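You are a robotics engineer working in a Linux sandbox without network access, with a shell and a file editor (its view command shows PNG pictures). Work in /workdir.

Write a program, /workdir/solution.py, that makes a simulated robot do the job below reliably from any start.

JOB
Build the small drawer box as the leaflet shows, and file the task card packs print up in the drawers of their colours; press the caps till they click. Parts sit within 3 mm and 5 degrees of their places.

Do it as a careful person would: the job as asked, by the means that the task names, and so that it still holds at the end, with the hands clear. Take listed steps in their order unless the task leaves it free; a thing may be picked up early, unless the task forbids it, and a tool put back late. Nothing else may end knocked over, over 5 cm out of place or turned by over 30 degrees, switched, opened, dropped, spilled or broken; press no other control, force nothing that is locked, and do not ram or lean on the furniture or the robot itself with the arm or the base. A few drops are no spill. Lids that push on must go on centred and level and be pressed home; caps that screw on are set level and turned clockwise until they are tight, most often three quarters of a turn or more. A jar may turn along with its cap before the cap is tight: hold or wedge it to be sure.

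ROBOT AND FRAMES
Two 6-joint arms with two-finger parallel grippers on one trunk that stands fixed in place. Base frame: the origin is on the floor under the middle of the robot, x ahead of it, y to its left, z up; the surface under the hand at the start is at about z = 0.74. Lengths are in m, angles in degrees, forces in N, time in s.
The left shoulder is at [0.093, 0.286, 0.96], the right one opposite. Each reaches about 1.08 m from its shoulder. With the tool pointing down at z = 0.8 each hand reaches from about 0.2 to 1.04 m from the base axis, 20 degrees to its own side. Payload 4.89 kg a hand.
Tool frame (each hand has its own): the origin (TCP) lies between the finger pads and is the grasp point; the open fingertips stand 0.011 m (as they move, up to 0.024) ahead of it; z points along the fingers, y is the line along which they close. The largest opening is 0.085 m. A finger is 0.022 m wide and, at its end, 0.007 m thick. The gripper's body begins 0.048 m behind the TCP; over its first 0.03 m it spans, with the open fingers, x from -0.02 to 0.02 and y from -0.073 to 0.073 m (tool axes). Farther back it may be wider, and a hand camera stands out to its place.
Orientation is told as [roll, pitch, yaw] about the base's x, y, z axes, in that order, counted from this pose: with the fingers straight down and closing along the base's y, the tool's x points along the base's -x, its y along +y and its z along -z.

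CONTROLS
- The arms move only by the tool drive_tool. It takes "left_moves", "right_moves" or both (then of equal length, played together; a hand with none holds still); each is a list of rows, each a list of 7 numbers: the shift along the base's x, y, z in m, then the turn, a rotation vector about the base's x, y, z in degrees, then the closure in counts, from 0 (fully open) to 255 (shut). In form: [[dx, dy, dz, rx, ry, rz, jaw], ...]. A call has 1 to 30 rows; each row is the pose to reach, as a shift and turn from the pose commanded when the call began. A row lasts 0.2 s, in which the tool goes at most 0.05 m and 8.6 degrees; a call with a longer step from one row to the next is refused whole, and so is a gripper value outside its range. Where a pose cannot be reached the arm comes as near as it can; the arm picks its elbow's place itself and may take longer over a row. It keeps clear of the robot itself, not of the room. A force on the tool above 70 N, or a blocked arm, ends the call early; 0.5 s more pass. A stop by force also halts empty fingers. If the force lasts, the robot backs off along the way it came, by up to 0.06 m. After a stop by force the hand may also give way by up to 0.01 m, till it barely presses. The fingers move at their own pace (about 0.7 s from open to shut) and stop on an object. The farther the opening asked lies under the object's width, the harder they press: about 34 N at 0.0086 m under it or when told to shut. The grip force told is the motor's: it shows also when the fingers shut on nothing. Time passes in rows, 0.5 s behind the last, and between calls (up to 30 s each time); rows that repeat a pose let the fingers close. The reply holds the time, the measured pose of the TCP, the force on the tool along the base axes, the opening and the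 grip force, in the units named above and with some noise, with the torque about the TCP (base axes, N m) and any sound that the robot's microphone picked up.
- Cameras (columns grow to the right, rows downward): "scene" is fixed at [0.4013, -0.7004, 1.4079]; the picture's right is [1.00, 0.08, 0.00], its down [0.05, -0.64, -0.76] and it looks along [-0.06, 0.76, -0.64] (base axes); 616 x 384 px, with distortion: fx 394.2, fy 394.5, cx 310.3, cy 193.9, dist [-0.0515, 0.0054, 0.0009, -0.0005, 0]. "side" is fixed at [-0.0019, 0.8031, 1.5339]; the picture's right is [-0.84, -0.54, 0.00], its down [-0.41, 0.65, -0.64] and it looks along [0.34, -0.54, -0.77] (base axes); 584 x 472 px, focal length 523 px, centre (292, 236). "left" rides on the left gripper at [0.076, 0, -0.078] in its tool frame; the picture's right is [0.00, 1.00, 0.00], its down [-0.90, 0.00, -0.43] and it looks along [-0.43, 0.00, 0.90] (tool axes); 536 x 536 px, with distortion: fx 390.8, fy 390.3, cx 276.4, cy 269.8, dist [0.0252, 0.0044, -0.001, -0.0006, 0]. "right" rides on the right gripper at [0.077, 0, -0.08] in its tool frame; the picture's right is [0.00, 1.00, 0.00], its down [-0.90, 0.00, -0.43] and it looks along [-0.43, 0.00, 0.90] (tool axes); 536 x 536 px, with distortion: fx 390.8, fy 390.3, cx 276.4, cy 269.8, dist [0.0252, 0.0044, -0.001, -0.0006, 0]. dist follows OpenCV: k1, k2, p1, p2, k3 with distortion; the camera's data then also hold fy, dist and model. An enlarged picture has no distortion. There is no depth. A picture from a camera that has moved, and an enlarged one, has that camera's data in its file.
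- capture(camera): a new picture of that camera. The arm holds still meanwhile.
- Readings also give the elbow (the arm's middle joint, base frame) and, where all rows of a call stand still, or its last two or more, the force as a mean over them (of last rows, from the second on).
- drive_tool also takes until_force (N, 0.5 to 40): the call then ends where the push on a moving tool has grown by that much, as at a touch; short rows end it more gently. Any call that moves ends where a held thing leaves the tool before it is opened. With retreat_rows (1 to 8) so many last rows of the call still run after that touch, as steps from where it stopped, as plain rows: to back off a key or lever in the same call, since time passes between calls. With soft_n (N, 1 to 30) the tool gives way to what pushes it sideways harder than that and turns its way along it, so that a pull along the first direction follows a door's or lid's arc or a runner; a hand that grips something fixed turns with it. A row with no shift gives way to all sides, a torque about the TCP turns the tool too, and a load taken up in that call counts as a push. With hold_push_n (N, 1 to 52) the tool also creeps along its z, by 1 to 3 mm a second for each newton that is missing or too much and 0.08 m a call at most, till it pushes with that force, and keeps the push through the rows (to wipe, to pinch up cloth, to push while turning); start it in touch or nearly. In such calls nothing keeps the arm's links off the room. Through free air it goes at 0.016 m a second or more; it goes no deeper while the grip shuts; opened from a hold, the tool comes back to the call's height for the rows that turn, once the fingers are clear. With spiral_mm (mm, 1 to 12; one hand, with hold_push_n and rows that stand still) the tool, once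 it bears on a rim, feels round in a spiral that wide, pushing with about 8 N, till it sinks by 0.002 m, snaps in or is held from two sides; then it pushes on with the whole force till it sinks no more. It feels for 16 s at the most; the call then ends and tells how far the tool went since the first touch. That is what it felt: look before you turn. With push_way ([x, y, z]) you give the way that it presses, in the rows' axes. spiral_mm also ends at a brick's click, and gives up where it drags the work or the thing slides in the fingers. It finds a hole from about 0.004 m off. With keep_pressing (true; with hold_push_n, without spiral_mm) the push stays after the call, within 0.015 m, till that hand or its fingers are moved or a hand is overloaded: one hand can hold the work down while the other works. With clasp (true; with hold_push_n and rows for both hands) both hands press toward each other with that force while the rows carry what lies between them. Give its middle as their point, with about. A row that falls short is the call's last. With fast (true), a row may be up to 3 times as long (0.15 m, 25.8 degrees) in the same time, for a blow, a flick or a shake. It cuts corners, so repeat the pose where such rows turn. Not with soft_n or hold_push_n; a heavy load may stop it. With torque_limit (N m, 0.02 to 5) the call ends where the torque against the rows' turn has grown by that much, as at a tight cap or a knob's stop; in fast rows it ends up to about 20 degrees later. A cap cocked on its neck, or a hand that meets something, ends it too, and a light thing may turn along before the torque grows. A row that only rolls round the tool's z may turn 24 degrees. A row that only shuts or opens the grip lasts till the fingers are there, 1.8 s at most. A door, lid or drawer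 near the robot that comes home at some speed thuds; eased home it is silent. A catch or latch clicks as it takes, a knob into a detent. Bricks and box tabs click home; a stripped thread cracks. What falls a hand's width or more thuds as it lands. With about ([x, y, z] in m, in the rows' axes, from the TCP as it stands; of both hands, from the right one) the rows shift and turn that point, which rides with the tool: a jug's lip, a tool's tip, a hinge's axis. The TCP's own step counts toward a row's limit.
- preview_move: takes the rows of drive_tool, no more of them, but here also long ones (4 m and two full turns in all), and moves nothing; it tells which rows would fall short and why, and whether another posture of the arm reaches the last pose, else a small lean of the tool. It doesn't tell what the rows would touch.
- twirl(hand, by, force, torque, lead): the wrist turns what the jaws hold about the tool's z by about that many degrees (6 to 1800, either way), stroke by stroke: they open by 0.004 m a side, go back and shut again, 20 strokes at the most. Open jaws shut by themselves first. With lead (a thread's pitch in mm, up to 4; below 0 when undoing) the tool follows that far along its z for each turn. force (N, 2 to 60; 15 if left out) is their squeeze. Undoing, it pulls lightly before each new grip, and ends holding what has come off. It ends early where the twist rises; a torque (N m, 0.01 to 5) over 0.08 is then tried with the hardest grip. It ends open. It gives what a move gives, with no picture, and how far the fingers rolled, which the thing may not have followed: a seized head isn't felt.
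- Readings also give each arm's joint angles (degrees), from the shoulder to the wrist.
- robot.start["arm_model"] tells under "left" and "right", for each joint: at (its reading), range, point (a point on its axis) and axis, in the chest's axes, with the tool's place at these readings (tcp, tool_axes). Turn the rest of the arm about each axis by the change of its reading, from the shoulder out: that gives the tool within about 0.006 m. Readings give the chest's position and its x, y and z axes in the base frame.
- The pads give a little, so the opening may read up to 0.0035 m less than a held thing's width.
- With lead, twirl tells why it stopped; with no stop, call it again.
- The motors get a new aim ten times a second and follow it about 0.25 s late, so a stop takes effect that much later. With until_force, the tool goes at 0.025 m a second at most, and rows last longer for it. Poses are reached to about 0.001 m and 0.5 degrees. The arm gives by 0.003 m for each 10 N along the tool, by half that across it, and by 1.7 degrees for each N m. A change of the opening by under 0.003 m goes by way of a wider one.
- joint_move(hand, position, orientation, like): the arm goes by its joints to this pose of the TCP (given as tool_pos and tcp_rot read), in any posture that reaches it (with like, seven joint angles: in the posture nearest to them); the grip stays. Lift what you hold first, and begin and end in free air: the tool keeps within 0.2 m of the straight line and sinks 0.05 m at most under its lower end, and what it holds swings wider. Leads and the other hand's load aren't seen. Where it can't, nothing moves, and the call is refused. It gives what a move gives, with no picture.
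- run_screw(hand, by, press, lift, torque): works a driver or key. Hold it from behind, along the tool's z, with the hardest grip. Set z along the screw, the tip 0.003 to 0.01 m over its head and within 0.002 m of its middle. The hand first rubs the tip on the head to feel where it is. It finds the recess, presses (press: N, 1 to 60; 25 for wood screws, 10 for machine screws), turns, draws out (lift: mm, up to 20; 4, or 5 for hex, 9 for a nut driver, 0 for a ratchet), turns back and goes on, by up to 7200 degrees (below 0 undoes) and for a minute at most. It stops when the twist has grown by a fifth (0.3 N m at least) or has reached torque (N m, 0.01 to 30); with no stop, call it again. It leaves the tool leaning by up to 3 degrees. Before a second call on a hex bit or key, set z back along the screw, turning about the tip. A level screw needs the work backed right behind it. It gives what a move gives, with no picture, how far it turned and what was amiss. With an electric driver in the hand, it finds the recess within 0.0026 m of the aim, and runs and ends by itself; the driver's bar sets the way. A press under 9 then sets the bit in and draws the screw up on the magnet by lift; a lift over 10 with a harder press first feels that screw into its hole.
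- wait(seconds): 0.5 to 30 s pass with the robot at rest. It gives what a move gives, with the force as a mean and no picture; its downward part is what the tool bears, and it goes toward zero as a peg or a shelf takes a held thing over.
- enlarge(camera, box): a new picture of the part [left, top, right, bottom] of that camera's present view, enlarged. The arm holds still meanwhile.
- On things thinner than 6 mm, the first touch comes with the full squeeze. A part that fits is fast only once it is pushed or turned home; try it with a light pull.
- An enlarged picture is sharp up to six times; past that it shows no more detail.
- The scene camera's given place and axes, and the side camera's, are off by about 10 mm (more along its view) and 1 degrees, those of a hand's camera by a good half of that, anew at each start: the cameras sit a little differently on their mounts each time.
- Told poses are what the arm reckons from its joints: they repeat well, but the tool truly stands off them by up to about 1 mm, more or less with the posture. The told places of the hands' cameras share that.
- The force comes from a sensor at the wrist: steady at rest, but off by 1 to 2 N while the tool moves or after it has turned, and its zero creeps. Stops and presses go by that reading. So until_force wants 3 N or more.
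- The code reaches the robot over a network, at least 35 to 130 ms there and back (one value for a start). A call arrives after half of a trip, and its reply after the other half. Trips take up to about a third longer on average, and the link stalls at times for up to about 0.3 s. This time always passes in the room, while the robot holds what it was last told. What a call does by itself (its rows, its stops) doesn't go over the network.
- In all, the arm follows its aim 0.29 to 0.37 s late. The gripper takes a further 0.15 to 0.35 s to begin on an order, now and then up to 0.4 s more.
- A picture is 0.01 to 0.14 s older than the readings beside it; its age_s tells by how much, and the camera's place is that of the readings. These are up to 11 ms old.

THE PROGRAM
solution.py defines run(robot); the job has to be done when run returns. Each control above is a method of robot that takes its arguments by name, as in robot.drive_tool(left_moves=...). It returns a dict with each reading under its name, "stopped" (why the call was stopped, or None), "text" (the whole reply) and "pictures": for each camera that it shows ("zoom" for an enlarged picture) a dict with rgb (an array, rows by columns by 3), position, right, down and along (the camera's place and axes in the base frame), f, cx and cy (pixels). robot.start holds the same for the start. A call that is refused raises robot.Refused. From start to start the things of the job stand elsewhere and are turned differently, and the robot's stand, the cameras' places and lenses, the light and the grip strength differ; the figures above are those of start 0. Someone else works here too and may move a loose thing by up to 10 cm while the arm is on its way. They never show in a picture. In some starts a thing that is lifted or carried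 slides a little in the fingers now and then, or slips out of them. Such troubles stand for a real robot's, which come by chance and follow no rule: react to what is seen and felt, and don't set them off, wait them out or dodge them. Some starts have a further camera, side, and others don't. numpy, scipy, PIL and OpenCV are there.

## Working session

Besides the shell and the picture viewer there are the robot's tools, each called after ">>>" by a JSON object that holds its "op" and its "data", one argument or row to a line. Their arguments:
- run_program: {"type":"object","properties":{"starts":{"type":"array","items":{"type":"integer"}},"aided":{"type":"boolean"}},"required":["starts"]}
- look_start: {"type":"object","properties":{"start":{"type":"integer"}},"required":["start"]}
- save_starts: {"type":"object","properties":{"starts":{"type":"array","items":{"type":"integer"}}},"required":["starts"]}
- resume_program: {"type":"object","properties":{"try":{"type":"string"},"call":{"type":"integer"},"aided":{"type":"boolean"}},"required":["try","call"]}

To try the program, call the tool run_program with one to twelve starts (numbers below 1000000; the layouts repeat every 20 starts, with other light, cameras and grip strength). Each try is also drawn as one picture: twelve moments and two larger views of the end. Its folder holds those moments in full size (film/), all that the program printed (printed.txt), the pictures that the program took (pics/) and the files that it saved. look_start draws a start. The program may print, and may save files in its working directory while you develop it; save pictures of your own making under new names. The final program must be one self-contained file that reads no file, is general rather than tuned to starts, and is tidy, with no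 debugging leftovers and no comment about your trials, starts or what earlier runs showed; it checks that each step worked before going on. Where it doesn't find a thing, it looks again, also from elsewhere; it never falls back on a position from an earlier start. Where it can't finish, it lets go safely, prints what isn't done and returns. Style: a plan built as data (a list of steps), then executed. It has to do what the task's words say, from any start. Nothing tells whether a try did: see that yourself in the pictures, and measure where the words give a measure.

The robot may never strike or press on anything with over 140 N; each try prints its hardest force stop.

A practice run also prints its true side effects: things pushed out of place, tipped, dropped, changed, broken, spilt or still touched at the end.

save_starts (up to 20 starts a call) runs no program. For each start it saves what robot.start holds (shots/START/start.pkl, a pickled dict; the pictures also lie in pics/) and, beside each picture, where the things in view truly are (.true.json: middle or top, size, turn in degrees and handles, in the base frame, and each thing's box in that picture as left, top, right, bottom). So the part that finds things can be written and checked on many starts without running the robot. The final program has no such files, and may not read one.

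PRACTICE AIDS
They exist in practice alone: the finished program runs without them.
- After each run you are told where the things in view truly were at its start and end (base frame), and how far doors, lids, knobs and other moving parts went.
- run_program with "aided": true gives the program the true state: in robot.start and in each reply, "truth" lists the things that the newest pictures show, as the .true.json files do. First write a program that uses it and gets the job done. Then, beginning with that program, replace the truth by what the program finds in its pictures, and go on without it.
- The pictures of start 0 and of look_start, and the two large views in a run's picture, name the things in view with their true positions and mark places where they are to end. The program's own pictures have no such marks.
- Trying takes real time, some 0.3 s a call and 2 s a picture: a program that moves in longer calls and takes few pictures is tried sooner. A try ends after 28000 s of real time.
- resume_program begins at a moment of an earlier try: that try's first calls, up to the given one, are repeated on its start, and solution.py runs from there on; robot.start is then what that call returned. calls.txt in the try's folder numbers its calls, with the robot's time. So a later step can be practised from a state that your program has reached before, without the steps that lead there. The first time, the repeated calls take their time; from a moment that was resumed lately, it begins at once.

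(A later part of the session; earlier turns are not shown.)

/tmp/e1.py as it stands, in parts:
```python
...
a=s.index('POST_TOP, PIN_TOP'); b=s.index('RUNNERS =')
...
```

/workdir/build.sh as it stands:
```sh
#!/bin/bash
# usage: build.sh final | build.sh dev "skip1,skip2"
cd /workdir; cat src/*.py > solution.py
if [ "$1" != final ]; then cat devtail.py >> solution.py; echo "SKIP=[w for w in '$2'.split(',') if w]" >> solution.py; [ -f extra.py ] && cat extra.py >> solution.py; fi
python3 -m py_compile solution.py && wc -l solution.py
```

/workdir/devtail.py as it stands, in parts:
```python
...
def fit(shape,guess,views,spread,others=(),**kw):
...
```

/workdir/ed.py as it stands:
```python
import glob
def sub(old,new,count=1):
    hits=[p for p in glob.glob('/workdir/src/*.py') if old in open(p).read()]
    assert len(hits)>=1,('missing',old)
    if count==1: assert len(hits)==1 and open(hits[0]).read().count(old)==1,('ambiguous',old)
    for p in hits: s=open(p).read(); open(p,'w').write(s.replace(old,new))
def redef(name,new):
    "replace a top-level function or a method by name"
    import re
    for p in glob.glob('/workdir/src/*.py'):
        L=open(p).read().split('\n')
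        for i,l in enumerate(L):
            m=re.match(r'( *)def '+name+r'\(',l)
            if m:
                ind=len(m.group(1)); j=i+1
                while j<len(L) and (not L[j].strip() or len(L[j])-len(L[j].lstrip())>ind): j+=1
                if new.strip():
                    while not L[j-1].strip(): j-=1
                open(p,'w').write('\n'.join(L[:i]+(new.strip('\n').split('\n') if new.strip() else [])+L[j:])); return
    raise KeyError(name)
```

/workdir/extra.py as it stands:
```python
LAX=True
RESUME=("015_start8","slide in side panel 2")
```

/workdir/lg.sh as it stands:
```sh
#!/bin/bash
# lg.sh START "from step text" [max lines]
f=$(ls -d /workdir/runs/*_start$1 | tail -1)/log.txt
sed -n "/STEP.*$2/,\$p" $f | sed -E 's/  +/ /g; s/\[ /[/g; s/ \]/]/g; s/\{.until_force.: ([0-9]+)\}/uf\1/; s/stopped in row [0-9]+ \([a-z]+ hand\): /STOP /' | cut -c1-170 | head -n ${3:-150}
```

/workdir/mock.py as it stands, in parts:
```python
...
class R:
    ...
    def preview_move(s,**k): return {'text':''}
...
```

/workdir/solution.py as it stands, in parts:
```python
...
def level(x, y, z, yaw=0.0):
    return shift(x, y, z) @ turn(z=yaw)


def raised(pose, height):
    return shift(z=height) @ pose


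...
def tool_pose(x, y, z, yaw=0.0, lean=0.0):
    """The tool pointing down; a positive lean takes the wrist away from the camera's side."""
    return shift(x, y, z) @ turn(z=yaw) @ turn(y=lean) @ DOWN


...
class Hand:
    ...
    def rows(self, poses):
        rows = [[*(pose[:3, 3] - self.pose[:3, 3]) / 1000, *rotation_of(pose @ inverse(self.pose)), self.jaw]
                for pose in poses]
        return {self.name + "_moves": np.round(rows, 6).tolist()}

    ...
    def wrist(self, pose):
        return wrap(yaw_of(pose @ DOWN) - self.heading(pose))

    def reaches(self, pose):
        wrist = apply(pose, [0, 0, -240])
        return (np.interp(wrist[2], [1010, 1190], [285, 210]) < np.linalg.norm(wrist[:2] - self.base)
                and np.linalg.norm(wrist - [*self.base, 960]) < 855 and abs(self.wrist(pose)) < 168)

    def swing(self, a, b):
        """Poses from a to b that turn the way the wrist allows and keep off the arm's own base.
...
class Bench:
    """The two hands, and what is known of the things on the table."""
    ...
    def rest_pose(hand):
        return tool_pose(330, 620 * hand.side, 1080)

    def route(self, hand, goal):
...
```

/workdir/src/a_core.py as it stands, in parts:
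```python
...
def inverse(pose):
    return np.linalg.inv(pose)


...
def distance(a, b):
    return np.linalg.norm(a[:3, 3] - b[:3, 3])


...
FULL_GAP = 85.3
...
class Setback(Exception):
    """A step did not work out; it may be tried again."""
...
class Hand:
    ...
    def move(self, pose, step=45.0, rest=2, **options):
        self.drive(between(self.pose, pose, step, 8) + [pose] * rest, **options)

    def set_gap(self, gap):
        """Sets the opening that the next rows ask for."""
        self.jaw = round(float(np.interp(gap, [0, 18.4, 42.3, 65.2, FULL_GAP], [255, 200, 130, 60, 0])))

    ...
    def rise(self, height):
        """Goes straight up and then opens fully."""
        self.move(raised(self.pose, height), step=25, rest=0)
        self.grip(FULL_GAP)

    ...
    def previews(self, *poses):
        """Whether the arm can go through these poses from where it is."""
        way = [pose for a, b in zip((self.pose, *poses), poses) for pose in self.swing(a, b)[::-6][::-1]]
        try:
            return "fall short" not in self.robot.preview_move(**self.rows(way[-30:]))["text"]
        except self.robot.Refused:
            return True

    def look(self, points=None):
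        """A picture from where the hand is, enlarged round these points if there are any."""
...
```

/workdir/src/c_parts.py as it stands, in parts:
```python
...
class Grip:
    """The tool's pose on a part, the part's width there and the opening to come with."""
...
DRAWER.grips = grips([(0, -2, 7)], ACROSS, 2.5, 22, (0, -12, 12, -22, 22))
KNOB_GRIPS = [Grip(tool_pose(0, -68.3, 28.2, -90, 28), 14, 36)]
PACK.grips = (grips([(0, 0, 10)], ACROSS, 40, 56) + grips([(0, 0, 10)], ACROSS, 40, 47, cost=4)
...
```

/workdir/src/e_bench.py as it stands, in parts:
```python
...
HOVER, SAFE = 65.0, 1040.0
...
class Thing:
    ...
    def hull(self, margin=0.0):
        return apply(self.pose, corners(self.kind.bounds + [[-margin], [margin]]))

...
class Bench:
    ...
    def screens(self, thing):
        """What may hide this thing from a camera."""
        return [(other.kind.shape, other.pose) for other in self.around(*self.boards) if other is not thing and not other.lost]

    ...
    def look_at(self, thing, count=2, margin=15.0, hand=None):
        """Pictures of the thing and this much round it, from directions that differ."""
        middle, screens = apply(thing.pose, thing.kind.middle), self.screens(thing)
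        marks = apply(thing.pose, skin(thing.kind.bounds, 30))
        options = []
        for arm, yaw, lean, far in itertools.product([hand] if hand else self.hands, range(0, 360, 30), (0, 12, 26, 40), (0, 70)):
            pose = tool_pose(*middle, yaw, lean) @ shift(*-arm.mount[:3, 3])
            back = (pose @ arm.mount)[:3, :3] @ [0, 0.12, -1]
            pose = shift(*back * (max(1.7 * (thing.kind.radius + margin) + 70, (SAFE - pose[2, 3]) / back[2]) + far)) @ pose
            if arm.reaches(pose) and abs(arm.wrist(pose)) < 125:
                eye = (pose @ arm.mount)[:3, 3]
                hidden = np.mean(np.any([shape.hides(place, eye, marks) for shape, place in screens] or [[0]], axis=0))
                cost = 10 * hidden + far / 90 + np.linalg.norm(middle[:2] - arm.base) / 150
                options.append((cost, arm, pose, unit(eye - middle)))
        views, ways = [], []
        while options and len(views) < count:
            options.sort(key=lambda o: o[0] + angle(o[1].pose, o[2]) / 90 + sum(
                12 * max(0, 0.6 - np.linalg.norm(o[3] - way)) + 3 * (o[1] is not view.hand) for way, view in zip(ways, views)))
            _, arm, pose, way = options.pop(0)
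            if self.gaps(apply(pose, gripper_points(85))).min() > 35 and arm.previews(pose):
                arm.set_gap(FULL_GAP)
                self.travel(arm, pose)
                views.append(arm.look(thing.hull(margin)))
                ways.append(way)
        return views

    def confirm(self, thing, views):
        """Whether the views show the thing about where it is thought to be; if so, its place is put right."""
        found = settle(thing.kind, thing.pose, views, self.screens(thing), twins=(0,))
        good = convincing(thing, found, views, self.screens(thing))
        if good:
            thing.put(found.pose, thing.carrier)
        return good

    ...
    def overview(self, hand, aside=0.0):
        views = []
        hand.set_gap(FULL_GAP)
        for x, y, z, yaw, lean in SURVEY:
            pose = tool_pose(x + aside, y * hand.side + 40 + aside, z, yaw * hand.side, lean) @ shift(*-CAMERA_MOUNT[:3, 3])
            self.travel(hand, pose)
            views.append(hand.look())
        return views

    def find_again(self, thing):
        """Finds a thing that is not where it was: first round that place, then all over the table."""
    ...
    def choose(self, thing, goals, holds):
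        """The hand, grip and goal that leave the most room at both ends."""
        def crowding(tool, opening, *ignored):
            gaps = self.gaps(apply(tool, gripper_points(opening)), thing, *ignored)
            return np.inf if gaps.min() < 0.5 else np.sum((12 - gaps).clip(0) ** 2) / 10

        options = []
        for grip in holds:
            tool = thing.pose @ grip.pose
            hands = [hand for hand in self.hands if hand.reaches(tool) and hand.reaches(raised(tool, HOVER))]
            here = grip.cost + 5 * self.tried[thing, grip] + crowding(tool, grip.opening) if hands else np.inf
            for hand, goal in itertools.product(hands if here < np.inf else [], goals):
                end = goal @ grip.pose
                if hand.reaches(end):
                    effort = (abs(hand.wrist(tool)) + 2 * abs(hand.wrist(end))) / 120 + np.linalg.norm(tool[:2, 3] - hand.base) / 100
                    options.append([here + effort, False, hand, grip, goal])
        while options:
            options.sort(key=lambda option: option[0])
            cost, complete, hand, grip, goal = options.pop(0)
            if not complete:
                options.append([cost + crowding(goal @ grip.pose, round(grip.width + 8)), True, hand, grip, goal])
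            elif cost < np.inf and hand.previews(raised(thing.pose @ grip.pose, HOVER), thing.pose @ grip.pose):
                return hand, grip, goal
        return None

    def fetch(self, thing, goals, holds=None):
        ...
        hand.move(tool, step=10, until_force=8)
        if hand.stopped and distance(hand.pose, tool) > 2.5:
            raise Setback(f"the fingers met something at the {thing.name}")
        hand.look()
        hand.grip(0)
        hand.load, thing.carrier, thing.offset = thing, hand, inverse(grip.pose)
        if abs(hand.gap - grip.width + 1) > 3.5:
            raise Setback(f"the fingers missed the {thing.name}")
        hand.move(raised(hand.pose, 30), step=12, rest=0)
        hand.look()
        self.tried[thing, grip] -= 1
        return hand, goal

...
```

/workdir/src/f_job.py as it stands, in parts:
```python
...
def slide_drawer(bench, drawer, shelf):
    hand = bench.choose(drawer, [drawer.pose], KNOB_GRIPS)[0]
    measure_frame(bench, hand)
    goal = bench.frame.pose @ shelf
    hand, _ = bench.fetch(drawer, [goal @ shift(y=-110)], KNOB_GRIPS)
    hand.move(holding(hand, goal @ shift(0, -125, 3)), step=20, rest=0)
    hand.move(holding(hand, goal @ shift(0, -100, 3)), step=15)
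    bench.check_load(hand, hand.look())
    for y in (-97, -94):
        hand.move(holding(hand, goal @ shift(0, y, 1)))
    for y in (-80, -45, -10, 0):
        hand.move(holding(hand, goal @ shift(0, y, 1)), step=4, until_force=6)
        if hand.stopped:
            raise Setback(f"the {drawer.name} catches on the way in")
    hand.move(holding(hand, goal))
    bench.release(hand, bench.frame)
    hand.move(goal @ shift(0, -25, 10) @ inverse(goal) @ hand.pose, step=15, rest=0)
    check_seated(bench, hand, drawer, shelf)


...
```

View /workdir/v/a.jpg

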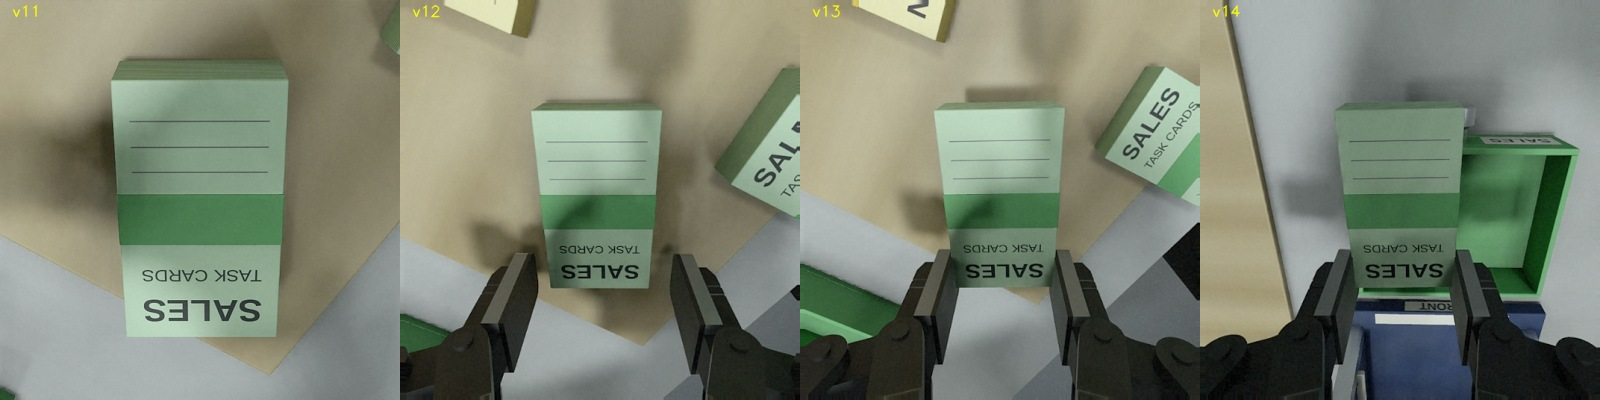

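```bash
cd /workdir && cat src/*.py > solution.py && cat >> solution.py <<'EOF'

def run(robot):
    b=Bench(robot)
    for h in b.hands: b.route(h,b.rest_pose(h))
    for h in b.hands:
        print(h.name, robot.start['arm_model'][h.name] if 0 else '')
        for x,y in ((480,166),(340,110),(340,170),(400,60),(560,110)):
            for lean in (28,38):
                t=level(x,y,740,-90)@tool_pose(0,-68.3,28.2,-90,lean)
                poses=(raised(t,65),t)
                way=[p for a,c in zip((h.pose,*poses),poses) for p in h.swing(a,c)[::-6][::-1]]
                txt=robot.preview_move(**h.rows(way))['text']
                print(x,y,lean,h.reaches(t),round(h.wrist(t)),len(way),txt[:330].replace('\n',' | '))
EOF
```

```text
(no output)
```

>>> {"op": "run_program", "data": {
  "starts": [8]
}}

```text
start 8: the program ran to its end; ended at 9 s after 22 calls; force stops 0; side effects: none; picture: runs/020_start8/film.png
truly, at the start (base frame, m): drawer box frame middle [0.631, 0.156, 0.818], turned 84.0 degrees; side panel middle [0.635, 0.026, 0.81], turned -90.0 degrees; side panel middle [0.635, -0.054, 0.81], turned -90.0 degrees; back panel middle [0.635, -0.012, 0.81], turned -90.0 degrees; green card drawer middle [0.566, 0.38, 0.76], turned -90.0 degrees; green task card pack middle [0.379, -0.063, 0.755], turned -84.0 degrees; green task card pack middle [0.463, 0.145, 0.749], turned 32.0 degrees; yellow card drawer middle [0.433, 0.579, 0.76], turned -113.0 degrees; yellow task card pack middle [0.483, -0.215, 0.755], turned 92.0 degrees; yellow task card pack middle [0.531, -0.054, 0.755], turned 100.0 degrees; pink card drawer middle [0.566, 0.53, 0.76], turned -90.0 degrees; pink task card pack middle [0.423, -0.341, 0.749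], turned 87.0 degrees; pink task card pack middle [0.675, -0.106, 0.755], turned -107.0 degrees; blue card drawer middle [0.393, 0.426, 0.76], turned -101.0 degrees; blue task card pack middle [0.547, -0.319, 0.749], turned -81.0 degrees; blue task card pack middle [0.52, -0.133, 0.755], turned -88.0 degrees
truly, at the end (base frame, m): drawer box frame middle [0.631, 0.156, 0.818], turned 84.0 degrees; side panel middle [0.635, 0.026, 0.81], turned -90.0 degrees; side panel middle [0.635, -0.054, 0.81], turned -90.0 degrees; back panel middle [0.635, -0.012, 0.81], turned -90.0 degrees; green card drawer middle [0.566, 0.38, 0.76], turned -90.0 degrees; green task card pack middle [0.379, -0.063, 0.755], turned -84.0 degrees; green task card pack middle [0.463, 0.145, 0.749], turned 32.0 degrees; yellow card drawer middle [0.433, 0.579, 0.76], turned -113.0 degrees; yellow task card pack middle [0.483, -0.215, 0.755], turned 92.0 degrees; yellow task card pack middle [0.531, -0.054, 0.755], turned 100.0 degrees; pink card drawer middle [0.566, 0.53, 0.76], turned -90.0 degrees; pink task card pack middle [0.423, -0.341, 0.749], turned 87.0 degrees; pink task card pack middle [0.675, -0.106, 0.755], turned -107.0 degrees; blue card drawer middle [0.393, 0.426, 0.76], turned -101.0 degrees; blue task card pack middle [0.547, -0.319, 0.749], turned -81.0 degrees; blue task card pack middle [0.52, -0.133, 0.755], turned -88.0 degrees
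left 
480 166 28 True -156 6 every row is in reach
480 166 38 True -153 6 every row is in reach
340 110 28 True -132 6 every row is in reach
340 110 38 True -127 6 every row is in reach
340 170 28 False -141 6 left hand would fall short: row 5, 6 (row 5: the arm would meet the robot's body; short by 0.015 m and 6.0 degrees; no clear posture reaches the last pose from here; it does with the tool turned by [13.0, 0.0, 7.0] degrees about the base axes)
340 170 38 False -135 6 left hand would fall short: row 5, 6 (row 5: the arm would meet the robot's body; short by 0.071 m and 26.0 degrees; no clear posture reaches the last pose from here; it does with the tool turned by [12.0, 0.0, 9.0] degrees about the base axes)
400 60 28 True -134 6 every row is in reach
400 60 38 True -129 6 every row is in reach
560 110 28 True -153 6 every row is in reach
560 110 38 True -151 6 every row is in reach
right 
480 166 28 True 124 6 every row is in reach
480 166 38 True 122 6 every row is in reach
340 110 28 True 115 6 every row is in reach
340 110 38 True 111 6 every row is in reach
340 170 28 True 112 6 every row is in reach
340 170 38 True 109 6 every row is in reach
400 60 28 True 124 6 every row is in reach
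400 60 38 True 120 6 every row is in reach
560 110 28 True 133 6 every row is in reach
560 110 38 True 131 6 every row is in reach
```

```bash
cd /workdir && python3 - <<'EOF'
from ed import *
sub('''KNOB_GRIPS = [Grip(tool_pose(0, -68.3, 28.2, -90, 28), 14, 36)]''','''KNOB_GRIPS = [Grip(tool_pose(0, y, z, -90, lean), 14, 36, cost) for y, z, lean, cost in ((-70.2, 27.5, 37, 0), (-68.3, 28.2, 28, 4))]''')
redef('travel','''
    def make_way(self, hand):
        for other in self.hands:
            if other is not hand and distance(other.pose, self.rest_pose(other)) > 30:
                self.route(other, self.rest_pose(other))

    def allows(self, hand, *poses):
        self.make_way(hand)
        return hand.previews(*poses)

    def travel(self, hand, goal):
        """Takes the hand up, over everything in the way and down to the goal."""
        self.make_way(hand)
        self.route(hand, goal)
''')
sub('arm.previews(pose)','self.allows(arm, pose)')
sub('hand.previews(raised(thing.pose @ grip.pose, HOVER), thing.pose @ grip.pose)','self.allows(hand, raised(thing.pose @ grip.pose, HOVER), thing.pose @ grip.pose)')
sub('''        hand.move(raised(hand.pose, 30), step=12, rest=0)
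        hand.look()
''','''        hand.move(raised(hand.pose, 30), step=12, rest=0)
''')
redef('fetch','''
    def approach(self, thing, hand, grip):
        """Brings the open fingers round the thing; gives whether it is still there between them."""
        hand.set_gap(FULL_GAP)
        self.travel(hand, raised(thing.pose @ grip.pose, HOVER))
        if not self.confirm(thing, [hand.look(thing.hull(12))]):
            return False
        tool = thing.pose @ grip.pose
        hand.grip(grip.opening)
        hand.move(raised(tool, thing.hull()[:, 2].max() + 35 - tool[2, 3]), rest=0)
        hand.move(tool, step=10, until_force=8)
        if distance(hand.pose, tool) < 2.5 and self.stays(thing, hand.look()):
            return True
        hand.rise(HOVER)
        return False

    def stays(self, thing, view):
        found = fit(thing.kind.shape, thing.pose, [view], (2, 2, 1, 1, 1, 2), self.screens(thing))
        return found.support > 0.7 and distance(found.pose, thing.pose) < 3.5

    def fetch(self, thing, goals, holds=None):
        """Picks the thing up so that it can go to one of the goals; gives the hand and that goal."""
        for _ in range(4):
            if thing.lost:
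                self.find_again(thing)
            choice = self.choose(thing, goals, holds or thing.kind.grips)
            if not choice:
                raise Setback(f"no hand gets at the {thing.name}")
            hand, grip, goal = choice
            self.tried[thing, grip] += 1
            if self.approach(thing, hand, grip):
                break
            thing.lost = True
        else:
            raise Setback(f"the {thing.name} is not where it was seen")
        hand.grip(0)
        hand.load, thing.carrier, thing.offset = thing, hand, inverse(grip.pose)
        if abs(hand.gap - grip.width + 1) > 3.5:
            raise Setback(f"the fingers missed the {thing.name}")
        hand.move(raised(hand.pose, 30), step=12, rest=0)
        self.tried[thing, grip] -= 1
        return hand, goal
''')
sub('''        if hand.stopped:
            raise Setback(f"the {drawer.name} catches on the way in")
''','''        hand.look()
        if hand.stopped:
            raise Setback(f"the {drawer.name} catches on the way in")
''')
EOF
./build.sh dev
```

```text
1508 solution.py
```

>>> {"op": "resume_program", "data": {
  "try": "015_start8",
  "call": 144,
  "aided": true
}}

```text
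start 8: the program ran to its end; ended at 570 s after 192 calls; force stops 0; side effects: none; picture: runs/021_start8/film.png
truly, at the start (base frame, m): drawer box frame middle [0.631, 0.156, 0.818], turned 84.0 degrees; side panel middle [0.635, 0.026, 0.81], turned -90.0 degrees; side panel middle [0.635, -0.054, 0.81], turned -90.0 degrees; back panel middle [0.635, -0.012, 0.81], turned -90.0 degrees; green card drawer middle [0.566, 0.38, 0.76], turned -90.0 degrees; green task card pack middle [0.379, -0.063, 0.755], turned -84.0 degrees; green task card pack middle [0.463, 0.145, 0.749], turned 32.0 degrees; yellow card drawer middle [0.433, 0.579, 0.76], turned -113.0 degrees; yellow task card pack middle [0.483, -0.215, 0.755], turned 92.0 degrees; yellow task card pack middle [0.531, -0.054, 0.755], turned 100.0 degrees; pink card drawer middle [0.566, 0.53, 0.76], turned -90.0 degrees; pink task card pack middle [0.423, -0.341, 0.749], turned 87.0 degrees; pink task card pack middle [0.675, -0.106, 0.755], turned -107.0 degrees; blue card drawer middle [0.393, 0.426, 0.76], turned -101.0 degrees; blue task card pack middle [0.547, -0.319, 0.749], turned -81.0 degrees; blue task card pack middle [0.52, -0.133, 0.755], turned -88.0 degrees
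truly, at the end (base frame, m): drawer box frame middle [0.613, 0.166, 0.818], turned -90.0 degrees; side panel middle [0.612, 0.22, 0.816], turned -90.0 degrees; side panel middle [0.613, 0.112, 0.816], turned 90.0 degrees; back panel middle [0.661, 0.166, 0.816], turned 0.0 degrees; green card drawer middle [0.606, 0.166, 0.766], turned -90.0 degrees; green task card pack middle [0.615, 0.192, 0.765], turned -90.0 degrees; green task card pack middle [0.615, 0.14, 0.765], turned -91.0 degrees; yellow card drawer middle [0.472, 0.166, 0.754], turned -90.0 degrees; yellow task card pack middle [0.482, 0.04, 0.755], turned -156.0 degrees; yellow task card pack middle [0.481, 0.14, 0.753], turned -89.0 degrees; pink card drawer middle [0.566, 0.53, 0.76], turned -90.0 degrees; pink task card pack middle [0.423, -0.341, 0.749], turned 87.0 degrees; pink task card pack middle [0.675, -0.106, 0.755], turned -107.0 degrees; blue card drawer middle [0.393, 0.426, 0.76], turned -101.0 degrees; blue task card pack middle [0.547, -0.319, 0.749], turned -81.0 degrees; blue task card pack middle [0.52, -0.133, 0.755], turned -88.0 degrees
Setback('something slipped out of the right hand')
```

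```bash
cd /workdir && ./lg.sh 8 "green pack 1" 240 | grep -v " approach [lr]\| rise [lr]\|agree\| fetch [lr]\|release"; grep "stays" runs/021_start8/log.txt | head -2;  grep "left the tool" runs/021_start8/log.txt
```

```text
STEP file green pack 1 t=98 cpu=3 call=44
 #46 route l [426.1 17.7 842.1] F[-0.3 -1.9 -0.6] g85.3 
 fit10 approach pack v[9] s=0.98 n=185 d=[-0. 0.3 0.3 0.2 0. 0.1] at [426. 18.1 745.4]
 fit11 stays pack v[10] s=0.46 n=86 d=[1.9 -2.3 0.3 -0.6 -0.3 -0.2] at [428.8 17.2 745.6]
 #54 route l [330.1 619.8 1079.5] F[0.3 1.9 0.4] g85.3 
 #56 route r [378.1 17.5 1040.8] F[-0.8 -0.1 -0.9] g84.8 
 #59 route r [590.3 18.4 1040.2] F[0.5 0.6 -0.6] g84.8 
 #62 route r [425.4 -146.2 1039.8] F[3.4 0.2 1.1] g84.8 
 fit12 spot pack v[13, 12, 11] s=0.94 n=652 d=[0.3 0.1 2.1 -0.2 -0.2 0.] at [443.1 -6.4 745.1]
 PREVIEW ['right_moves'] 6 right hand would fall short: row 5, 6 (row 5: joint 6 at its end (1 is at the shoulder); short by 0.015 m and 95.0 degrees; another posture of 
 PREVIEW ['right_moves'] 7 right hand would fall short: row 6, 7 (row 6: joint 6 at its end (1 is at the shoulder); short by 0.013 m and 90.0 degrees; another posture of 
 #66 route r [330. -620. 1079.9] F[0.5 -0.3 -1.8] g84.8 
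 #68 route l [440.6 -2.2 843.1] F[0.1 -0.1 0.3] g85.3 
 fit13 approach pack v[14] s=1.00 n=188 d=[0.9 -0.3 0.3 -0.2 -0.1 -0.1] at [444. -6.2 745.3]
 fit14 stays pack v[15] s=0.98 n=184 d=[-0.1 -0. 0. -0. -0.2 0.] at [443.9 -6.3 745.4]
 #76 route l [486. 140.6 818.1] F[0.8 1.7 1.] g40.0 
 fit15 measure pack v[16] s=0.99 n=149 d=[0. -0.8 0.4 -0.2 -0.1 0.3] at [480.1 140.5 785.5]
 fit16 file_pack drawer v[16] s=0.91 n=207 d=[-0.3 -0.3 -0.4 -0.3 1.1 0.1] at [480.6 166.4 738.7]
 #78 file_pack l [486.3 140.6 808.4] F[0.7 2. 0.8] g40.0 
 #79 file_pack l [486.4 140.4 792.8] F[-0.1 0. -0.5] g40.0 uf5 
 fit17 check_seated pack v[17] s=0.98 n=184 d=[0.9 0.2 2.2 -0.1 -1.2 -1.2] at [481.2 139.9 743.4]
STEP file green pack 2 t=155 cpu=5 call=83
 #84 route l [330.7 620.2 1079.5] F[0. -0.3 -0.5] g84.8 
 #86 route r [378.4 -63. 843.4] F[0.3 -0.1 -1.3] g84.8 
 fit18 approach pack v[18] s=0.99 n=187 d=[-0.1 -0.4 -0.6 0.1 -0.3 0.2] at [378.2 -62.9 745.3]
 fit19 stays pack v[19] s=0.99 n=187 d=[-0. 0.1 0.4 0.1 0. -0.] at [378.3 -62.9 745.6]
 #94 route r [480.5 191.6 818.5] F[-0.8 0. 0.] g40.0 
 fit20 measure pack v[20] s=0.99 n=149 d=[0. -0.1 -0.2 0.2 0. -0.] at [480.2 192.2 785.7]
 fit21 file_pack drawer v[20] s=0.90 n=226 d=[0.2 -0.8 0.4 0.2 -1.6 -0.1] at [479.7 166.2 739.1]
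 #96 file_pack r [480.2 192.1 806.5] F[0.3 0.4 -0.5] g40.0 
 #97 file_pack r [480.5 192.3 791.2] F[-0.2 -0.6 0.4] g40.0 uf5 
 fit22 check_seated pack v[21] s=0.95 n=178 d=[-0.3 0.4 1.5 -0.1 0.4 0.2] at [480.3 192.2 743.4]
STEP slide in the green drawer t=179 cpu=6 call=101
 #102 route r [329.7 -619.5 1080.] F[-0.5 0. 0.5] g84.8 
 #103 route r [330.5 -619.9 1080.] F[-0.4 -0.1 0.3] g84.8 
 #106 route l [691.2 167.4 1040.2] F[0. -0.2 0.5] g84.8 
 #109 route l [592.2 156.6 1039.8] F[0.3 -0.4 -0.6] g84.8 
 fit23 measure_frame frame v[22, 23] s=0.93 n=1303 d=[0. -0.6 0.2 -0.1 -0. -0.] at [612.2 166.1 739.9]
 PREVIEW ['left_moves'] 6 left hand would fall short: row 5, 6 (row 5: joint 6 at its end (1 is at the shoulder); short by 0.004 m and 23.0 degrees; another posture of th
 #112 route l [330.4 619.6 1079.8] F[-0.2 -0.6 -0.3] g84.8 
 PREVIEW ['right_moves'] 6 right hand would fall short: row 5, 6 (row 5: joint 6 at its end (1 is at the shoulder); short by 0.029 m and 49.0 degrees; another posture of 
 #115 route l [404.2 200.7 1080.] F[0.6 1.9 1.5] g84.8 
 #116 route l [411.8 167.2 832.6] F[0.7 1.5 0.9] g84.8 
 fit24 approach drawer v[24] s=0.87 n=296 d=[-0.1 0.9 0.1 -0.1 0.4 0.] at [480.6 166.3 739.2]
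 fit25 stays drawer v[25] s=0.94 n=289 d=[0.1 -0.1 0.1 -0.1 0. 0.] at [480.5 166.2 739.4]
 #124 slide_drawer l [421. 165.8 783.1] F[0.4 -0.1 -1.6] g14.0 
 #125 slide_drawer l [445.6 165.8 783.2] F[-0.2 -0.4 -1.6] g14.0 
 fit26 measure drawer v[26] s=0.92 n=276 d=[-0.5 0. 0.1 -0.3 0.1 0.5] at [513.9 166.8 755.1]
 #127 slide_drawer l [448.5 165.2 780.7] F[0. -0.2 -1.4] g14.0 
 #128 slide_drawer l [450.4 166.1 780.3] F[0.1 0.3 -1.2] g14.0 
 #129 slide_drawer l [465.3 166.2 781.1] F[-0.4 0.1 -1.3] g14.0 uf6 
 #131 slide_drawer l [500.6 165.5 780.4] F[0.2 0.2 -1.2] g14.0 uf6 
 #133 slide_drawer l [535. 166.3 781.] F[0.1 0.2 -1.9] g14.0 uf6 
 #135 slide_drawer l [545.7 166.1 780.3] F[-0.4 -0.3 -1.] g14.0 uf6 
 #137 slide_drawer l [545.8 166. 780.2] F[0.2 -0.3 -0.5] g14.0 
 #139 slide_drawer l [520.9 166.1 789.6] F[0.4 0.1 0.1] g27.2 
 fit27 check_seated drawer v[31] s=0.93 n=196 d=[-0.1 0.3 -1.5 0.2 -0. -0.1] at [614.5 166.4 751.]
STEP lay the yellow drawer before the box t=235 cpu=9 call=142
 #144 route l [437.6 576.1 841.8] F[-0.3 -0.5 -1.1] g85.3 
 #145 route l [438.9 577.3 841.6] F[-0.4 -1.1 -1.2] g85.3 
 fit28 approach drawer v[32] s=0.96 n=376 d=[-0.7 1. -0.7 1.1 0.7 -0.1] at [441. 575.8 745.]
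 fit29 stays drawer v[33] s=0.94 n=257 d=[-0.1 -0.2 0.4 -0.1 0. 0.1] at [440.9 576. 745.4]
 #153 route l [477.8 165.6 800.7] F[-0.3 -0.3 -0.7] g2.8 
 fit30 measure drawer v[34] s=0.94 n=209 d=[0. 0.5 1.5 0.1 -0.1 0.1] at [480.4 165.6 770.9]
 #155 lay_down l [478. 165.8 781.9] F[-0.2 -0.5 -0.9] g2.8 
 #156 lay_down l [477.9 165.7 769.1] F[-0.2 0.6 2.4] g2.8 uf6 
 fit31 lay_down drawer v[35] s=0.96 n=376 d=[0.1 0.2 -0.9 0.2 -0.1 0.2] at [480.4 165.7 739.]
STEP file yellow pack 1 t=264 cpu=10 call=160
 #161 route l [329.8 619.6 1079.8] F[0.3 -0.2 -0.2] g85.3 
 PREVIEW ['right_moves'] 5 right hand would fall short: row 4, 5 (row 4: joint 6 at its end (1 is at the shoulder); short by 0.01 m and 18.0 degrees; another posture of t
 #164 route l [530.6 -53.2 842.4] F[0.8 2.1 0.7] g84.8 
 #165 route l [530.6 -53.3 844.] F[0.3 2.2 0.6] g85.3 
 fit32 approach pack v[36] s=1.00 n=188 d=[-0.9 -0.8 0.1 0.2 0.6 -0.1] at [531.1 -54. 745.4]
 fit33 stays pack v[37] s=0.99 n=187 d=[0. 0.3 0.1 0. 0. -0.] at [530.7 -54. 745.5]
 #173 route l [481. 140.5 818.4] F[-0.6 -2.3 -1.1] g40.0 
 fit34 measure pack v[38] s=0.99 n=147 d=[-0.1 0.5 0.3 0.2 0.3 -0.1] at [481.7 140.5 786.2]
 fit35 file_pack drawer v[38] s=0.93 n=234 d=[-0.1 0.2 0.1 -0.1 0.3 0.] at [480.6 165.8 739.1]
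 #175 file_pack l [480.1 139.7 806.7] F[-0.6 -2.2 -1.4] g40.0 
 #176 file_pack l [481.2 140.6 790.6] F[-0.3 -0.1 -0.5] g40.0 uf5 
 fit36 check_seated pack v[39] s=0.89 n=167 d=[0.2 0.3 1.4 -0.3 -0.3 0.8] at [481.3 140.1 743.4]
STEP file yellow pack 2 t=299 cpu=11 call=180
 #181 route l [329.9 620.2 1079.8] F[-0.1 -0.4 -0.1] g84.8 
 PREVIEW ['right_moves'] 5 right hand would fall short: row 4, 5 (row 4: joint 6 at its end (1 is at the shoulder); short by 0.008 m and 16.0 degrees; another posture of 
 #184 route r [482.5 -213.7 835.5] F[2.8 0.8 2.4] g84.8 
 fit37 approach pack v[40] s=0.99 n=200 d=[2.7 0.6 1. 0.5 -8.6 0.2] at [482.4 -214.9 745.2]
 fit38 stays pack v[41] s=0.95 n=192 d=[0.2 0.2 0.2 0.1 -0.2 0.] at [482.2 -214.7 745.4]
 #192 route r [481. 121.7 811.4] F[-5.5 -1.7 -3.2] g0.0 STOP the held thing left the tool; the commanded pose is now th 
 FAIL file yellow pack 2 : Setback('something slipped out of the right hand') ['file_pack:1324', 'travel:931', 'route:948', 'drive:160']
Traceback (most recent call last):
 File "solution.py", line 1503, in run
 try: _run(Spy(robot))
 ~~~~^^^^^^^^^^^^
 File "solution.py", line 1426, in run
 step.action(bench, *step.arguments)
 ~~~~~~~~~~~^^^^^^^^^^^^^^^^^^^^^^^^
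 File "solution.py", line 1493, in action
 try: return step.action(*a)
 ~~~~~~~~~~~^^^^
 File "solution.py", line 1324, in file_pack
 bench.travel(hand, holding(hand, raised(goal, 15)))
 ~~~~~~~~~~~~^^^^^^^^^^^^^^^^^^^^^^^^^^^^^^^^^^^^^^^
 File "solution.py", line 931, in travel
 self.route(hand, goal)
 ~~~~~~~~~~^^^^^^^^^^^^
 File "solution.py", line 948, in route
 hand.drive([*between(hand.pose, start, 40, 8), start, *way, end, *between(end, goal, 40, 8), goal, goal])
 ~~~~~~~~~~^^^^^^^^^^^^^^^^^^^^^^^^^^^^^^^^^^^^^^^^^^^^^^^^^^^^^^^^^^^^^^^^^^^^^^^^^^^^^^^^^^^^^^^^^^^^^^^
 File "solution.py", line 160, in drive
 raise Setback(f"something slipped out of the {self.name} hand")
<run_path>.Setback: something slipped out of the right hand

END t=325 cpu=11 pics=42 {'capture': (25, 27), 'drive_tool': (127, 262), 'preview_move': (21, 6), 'enlarge': (19, 19)}
  fit2 stays side v[1] s=0.86 n=290 d=[ 0.2  0.4 -0.3 -0.  -0.   0.1] at [634.8  30.2 745.5]
  fit7 stays drawer v[6] s=0.96 n=265 d=[-0.2  0.1  0.1 -0.   0.2  0.1] at [575.1 380.2 745.3]
    #192 route r [481.  121.7 811.4] F[-5.5 -1.7 -3.2] g0.0  stopped in row 22 (right hand): the held thing left the tool; the commanded pose is now th  
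```

```bash
cd /workdir && S=400 python3 sf.py 021 24 25 26 v27 v28 v30 27 22; python3 dims.py drawer 021 019
```

```text
drawer 13 x1.25:+0.07(321) x3.8:-0.06(36) x7:+0.02(54) x50:-0.25(309) x52.5:+0.11(295) y-59:+0.05(10) y-51.75:+0.02(89) y-43.75:+0.01(269) y-40.75:-0.10(209) y41.25:-0.09(71) y43.75:+0.10(43) z0:-0.17(8) z28:-0.26(10)
```

View /workdir/v/a.jpg

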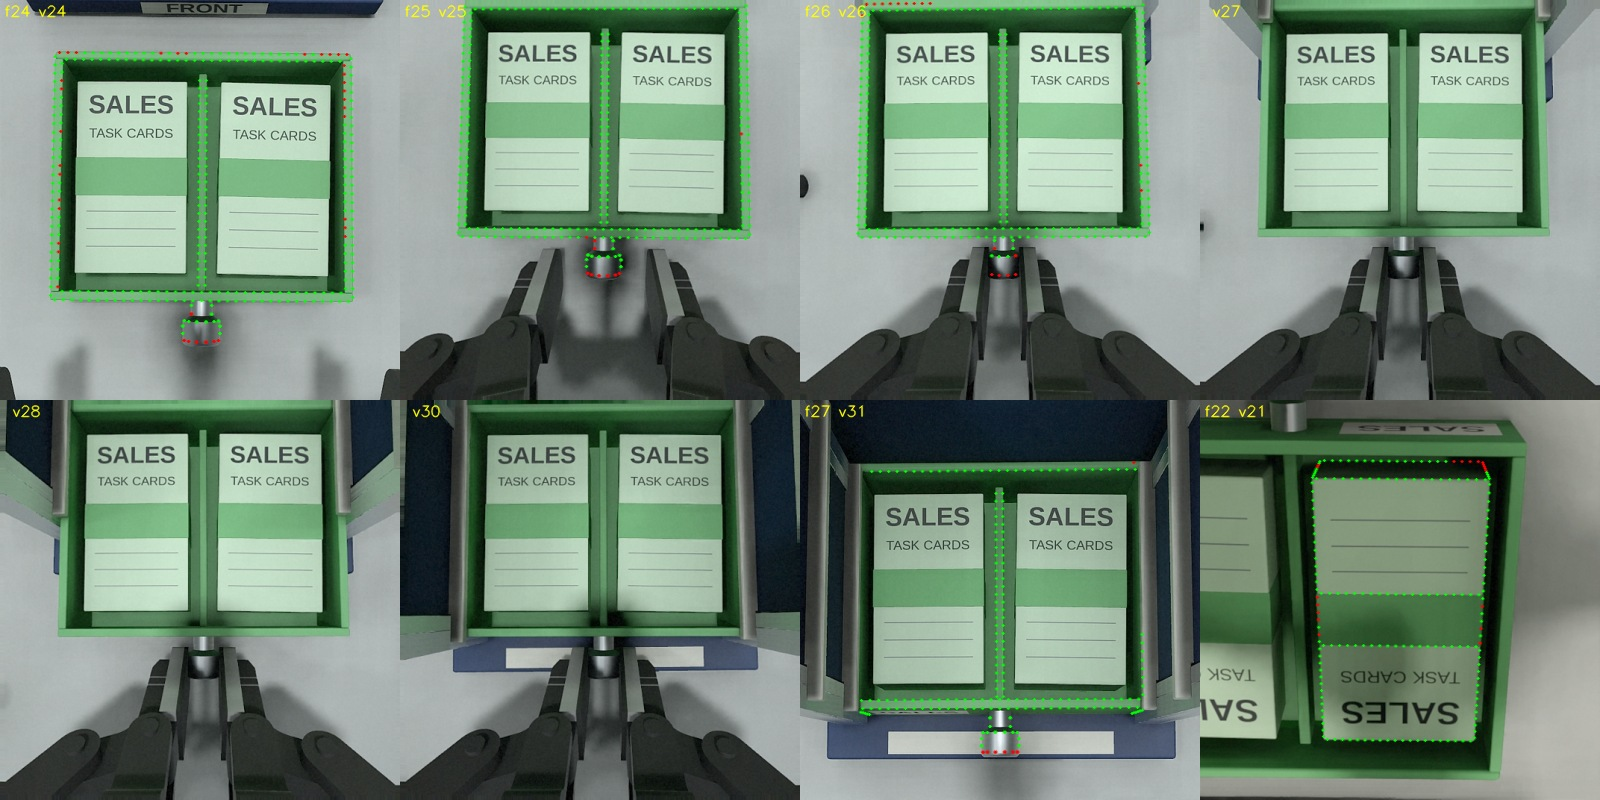

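```bash
cd /workdir && ls runs/00[2-6]*/pics/*zoom*.png | head -60; ls v pics | head -80
```

```text
runs/003_start1/pics/001_zoom.png
runs/003_start1/pics/002_zoom.png
runs/003_start1/pics/003_zoom.png
runs/003_start1/pics/004_zoom.png
runs/003_start1/pics/005_zoom.png
runs/003_start1/pics/006_zoom.png
runs/004_start4/pics/019_zoom.png
runs/004_start4/pics/020_zoom.png
runs/004_start4/pics/021_zoom.png
runs/004_start4/pics/022_zoom.png
runs/004_start4/pics/026_zoom.png
runs/004_start4/pics/027_zoom.png
runs/004_start4/pics/028_zoom.png
runs/004_start4/pics/029_zoom.png
runs/004_start4/pics/032_zoom.png
runs/004_start4/pics/036_zoom.png
runs/004_start4/pics/039_zoom.png
runs/004_start4/pics/044_zoom.png
runs/004_start4/pics/048_zoom.png
runs/004_start4/pics/051_zoom.png
runs/004_start4/pics/054_zoom.png
runs/004_start4/pics/058_zoom.png
pics:

v:
a.jpg
b.jpg
m0.jpg
m1.jpg
m2.jpg
```

```bash
cd /workdir && python3 - <<'EOF'
import cv2,glob,numpy as np
F=sorted(glob.glob('runs/003_start1/pics/*zoom*.png'))+sorted(glob.glob('runs/004_start4/pics/*zoom*.png'))[:9]
ims=[cv2.resize(cv2.imread(f),(320,320)) for f in F]
cv2.imwrite('v/a.jpg',np.vstack([np.hstack(ims[i:i+5]) for i in range(0,15,5)]))
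EOF
```

```text
(no output)
```

View /workdir/v/a.jpg

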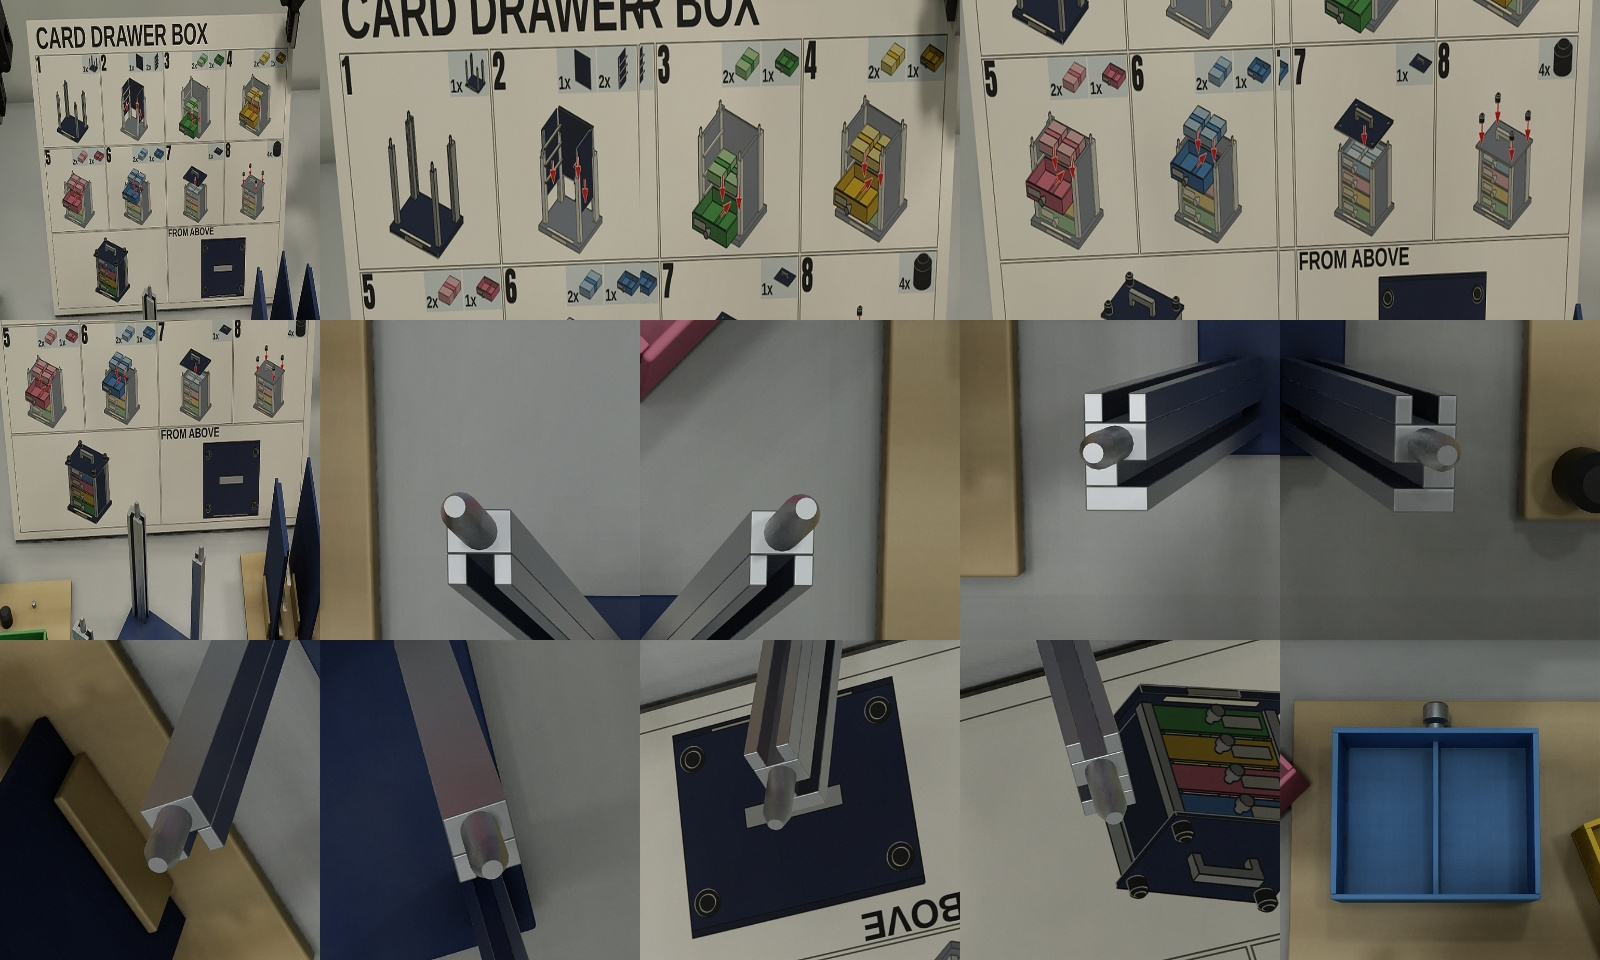

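```bash
cd /workdir && python3 - <<'EOF'
import cv2,glob,numpy as np
im=cv2.imread('runs/004_start4/pics/026_zoom.png'); print(im.shape)
k=im.shape[0]/320
src=np.float32([[33,96],[252,37],[285,242],[53,297]])*k
# refine corners by line fits on the navy mask
g=cv2.cvtColor(im,cv2.COLOR_BGR2GRAY)
src=cv2.cornerSubPix(g,src.reshape(-1,1,2).copy(),(6,6),(-1,-1),(3,40,.01)).reshape(4,2); print(src)
S=11
dst=np.float32([[2,5],[142,5],[142,125],[2,125]])*S
w=cv2.warpPerspective(im,cv2.getPerspectiveTransform(src,dst),(144*S,35*S),flags=cv2.INTER_CUBIC)
w=(255*(w/255)**.5).astype('u1')
for y in range(-62,-53,2): cv2.line(w,(0,(y+65)*S),(60,(y+65)*S),(0,0,255)); cv2.putText(w,str(y),(62,(y+65)*S+4),0,.5,(0,0,255)); cv2.line(w,(640,(y+65)*S),(660,(y+65)*S),(0,0,255))
b=cv2.imread('runs/004_start4/pics/027_zoom.png')[::-1,::-1]; b=cv2.resize((255*(b/255)**.55).astype('u1')[150:480,:330],None,fx=2.4,fy=2.4,interpolation=cv2.INTER_CUBIC)
cv2.imwrite('v/a.jpg',np.vstack([w,np.hstack([b,b*0])]))
EOF
```

```text
(536, 536, 3)
[[ 55.274998 160.79999 ]
 [421.03036   62.463215]
 [475.99237  403.6622  ]
 [ 88.774994 497.47498 ]]
```

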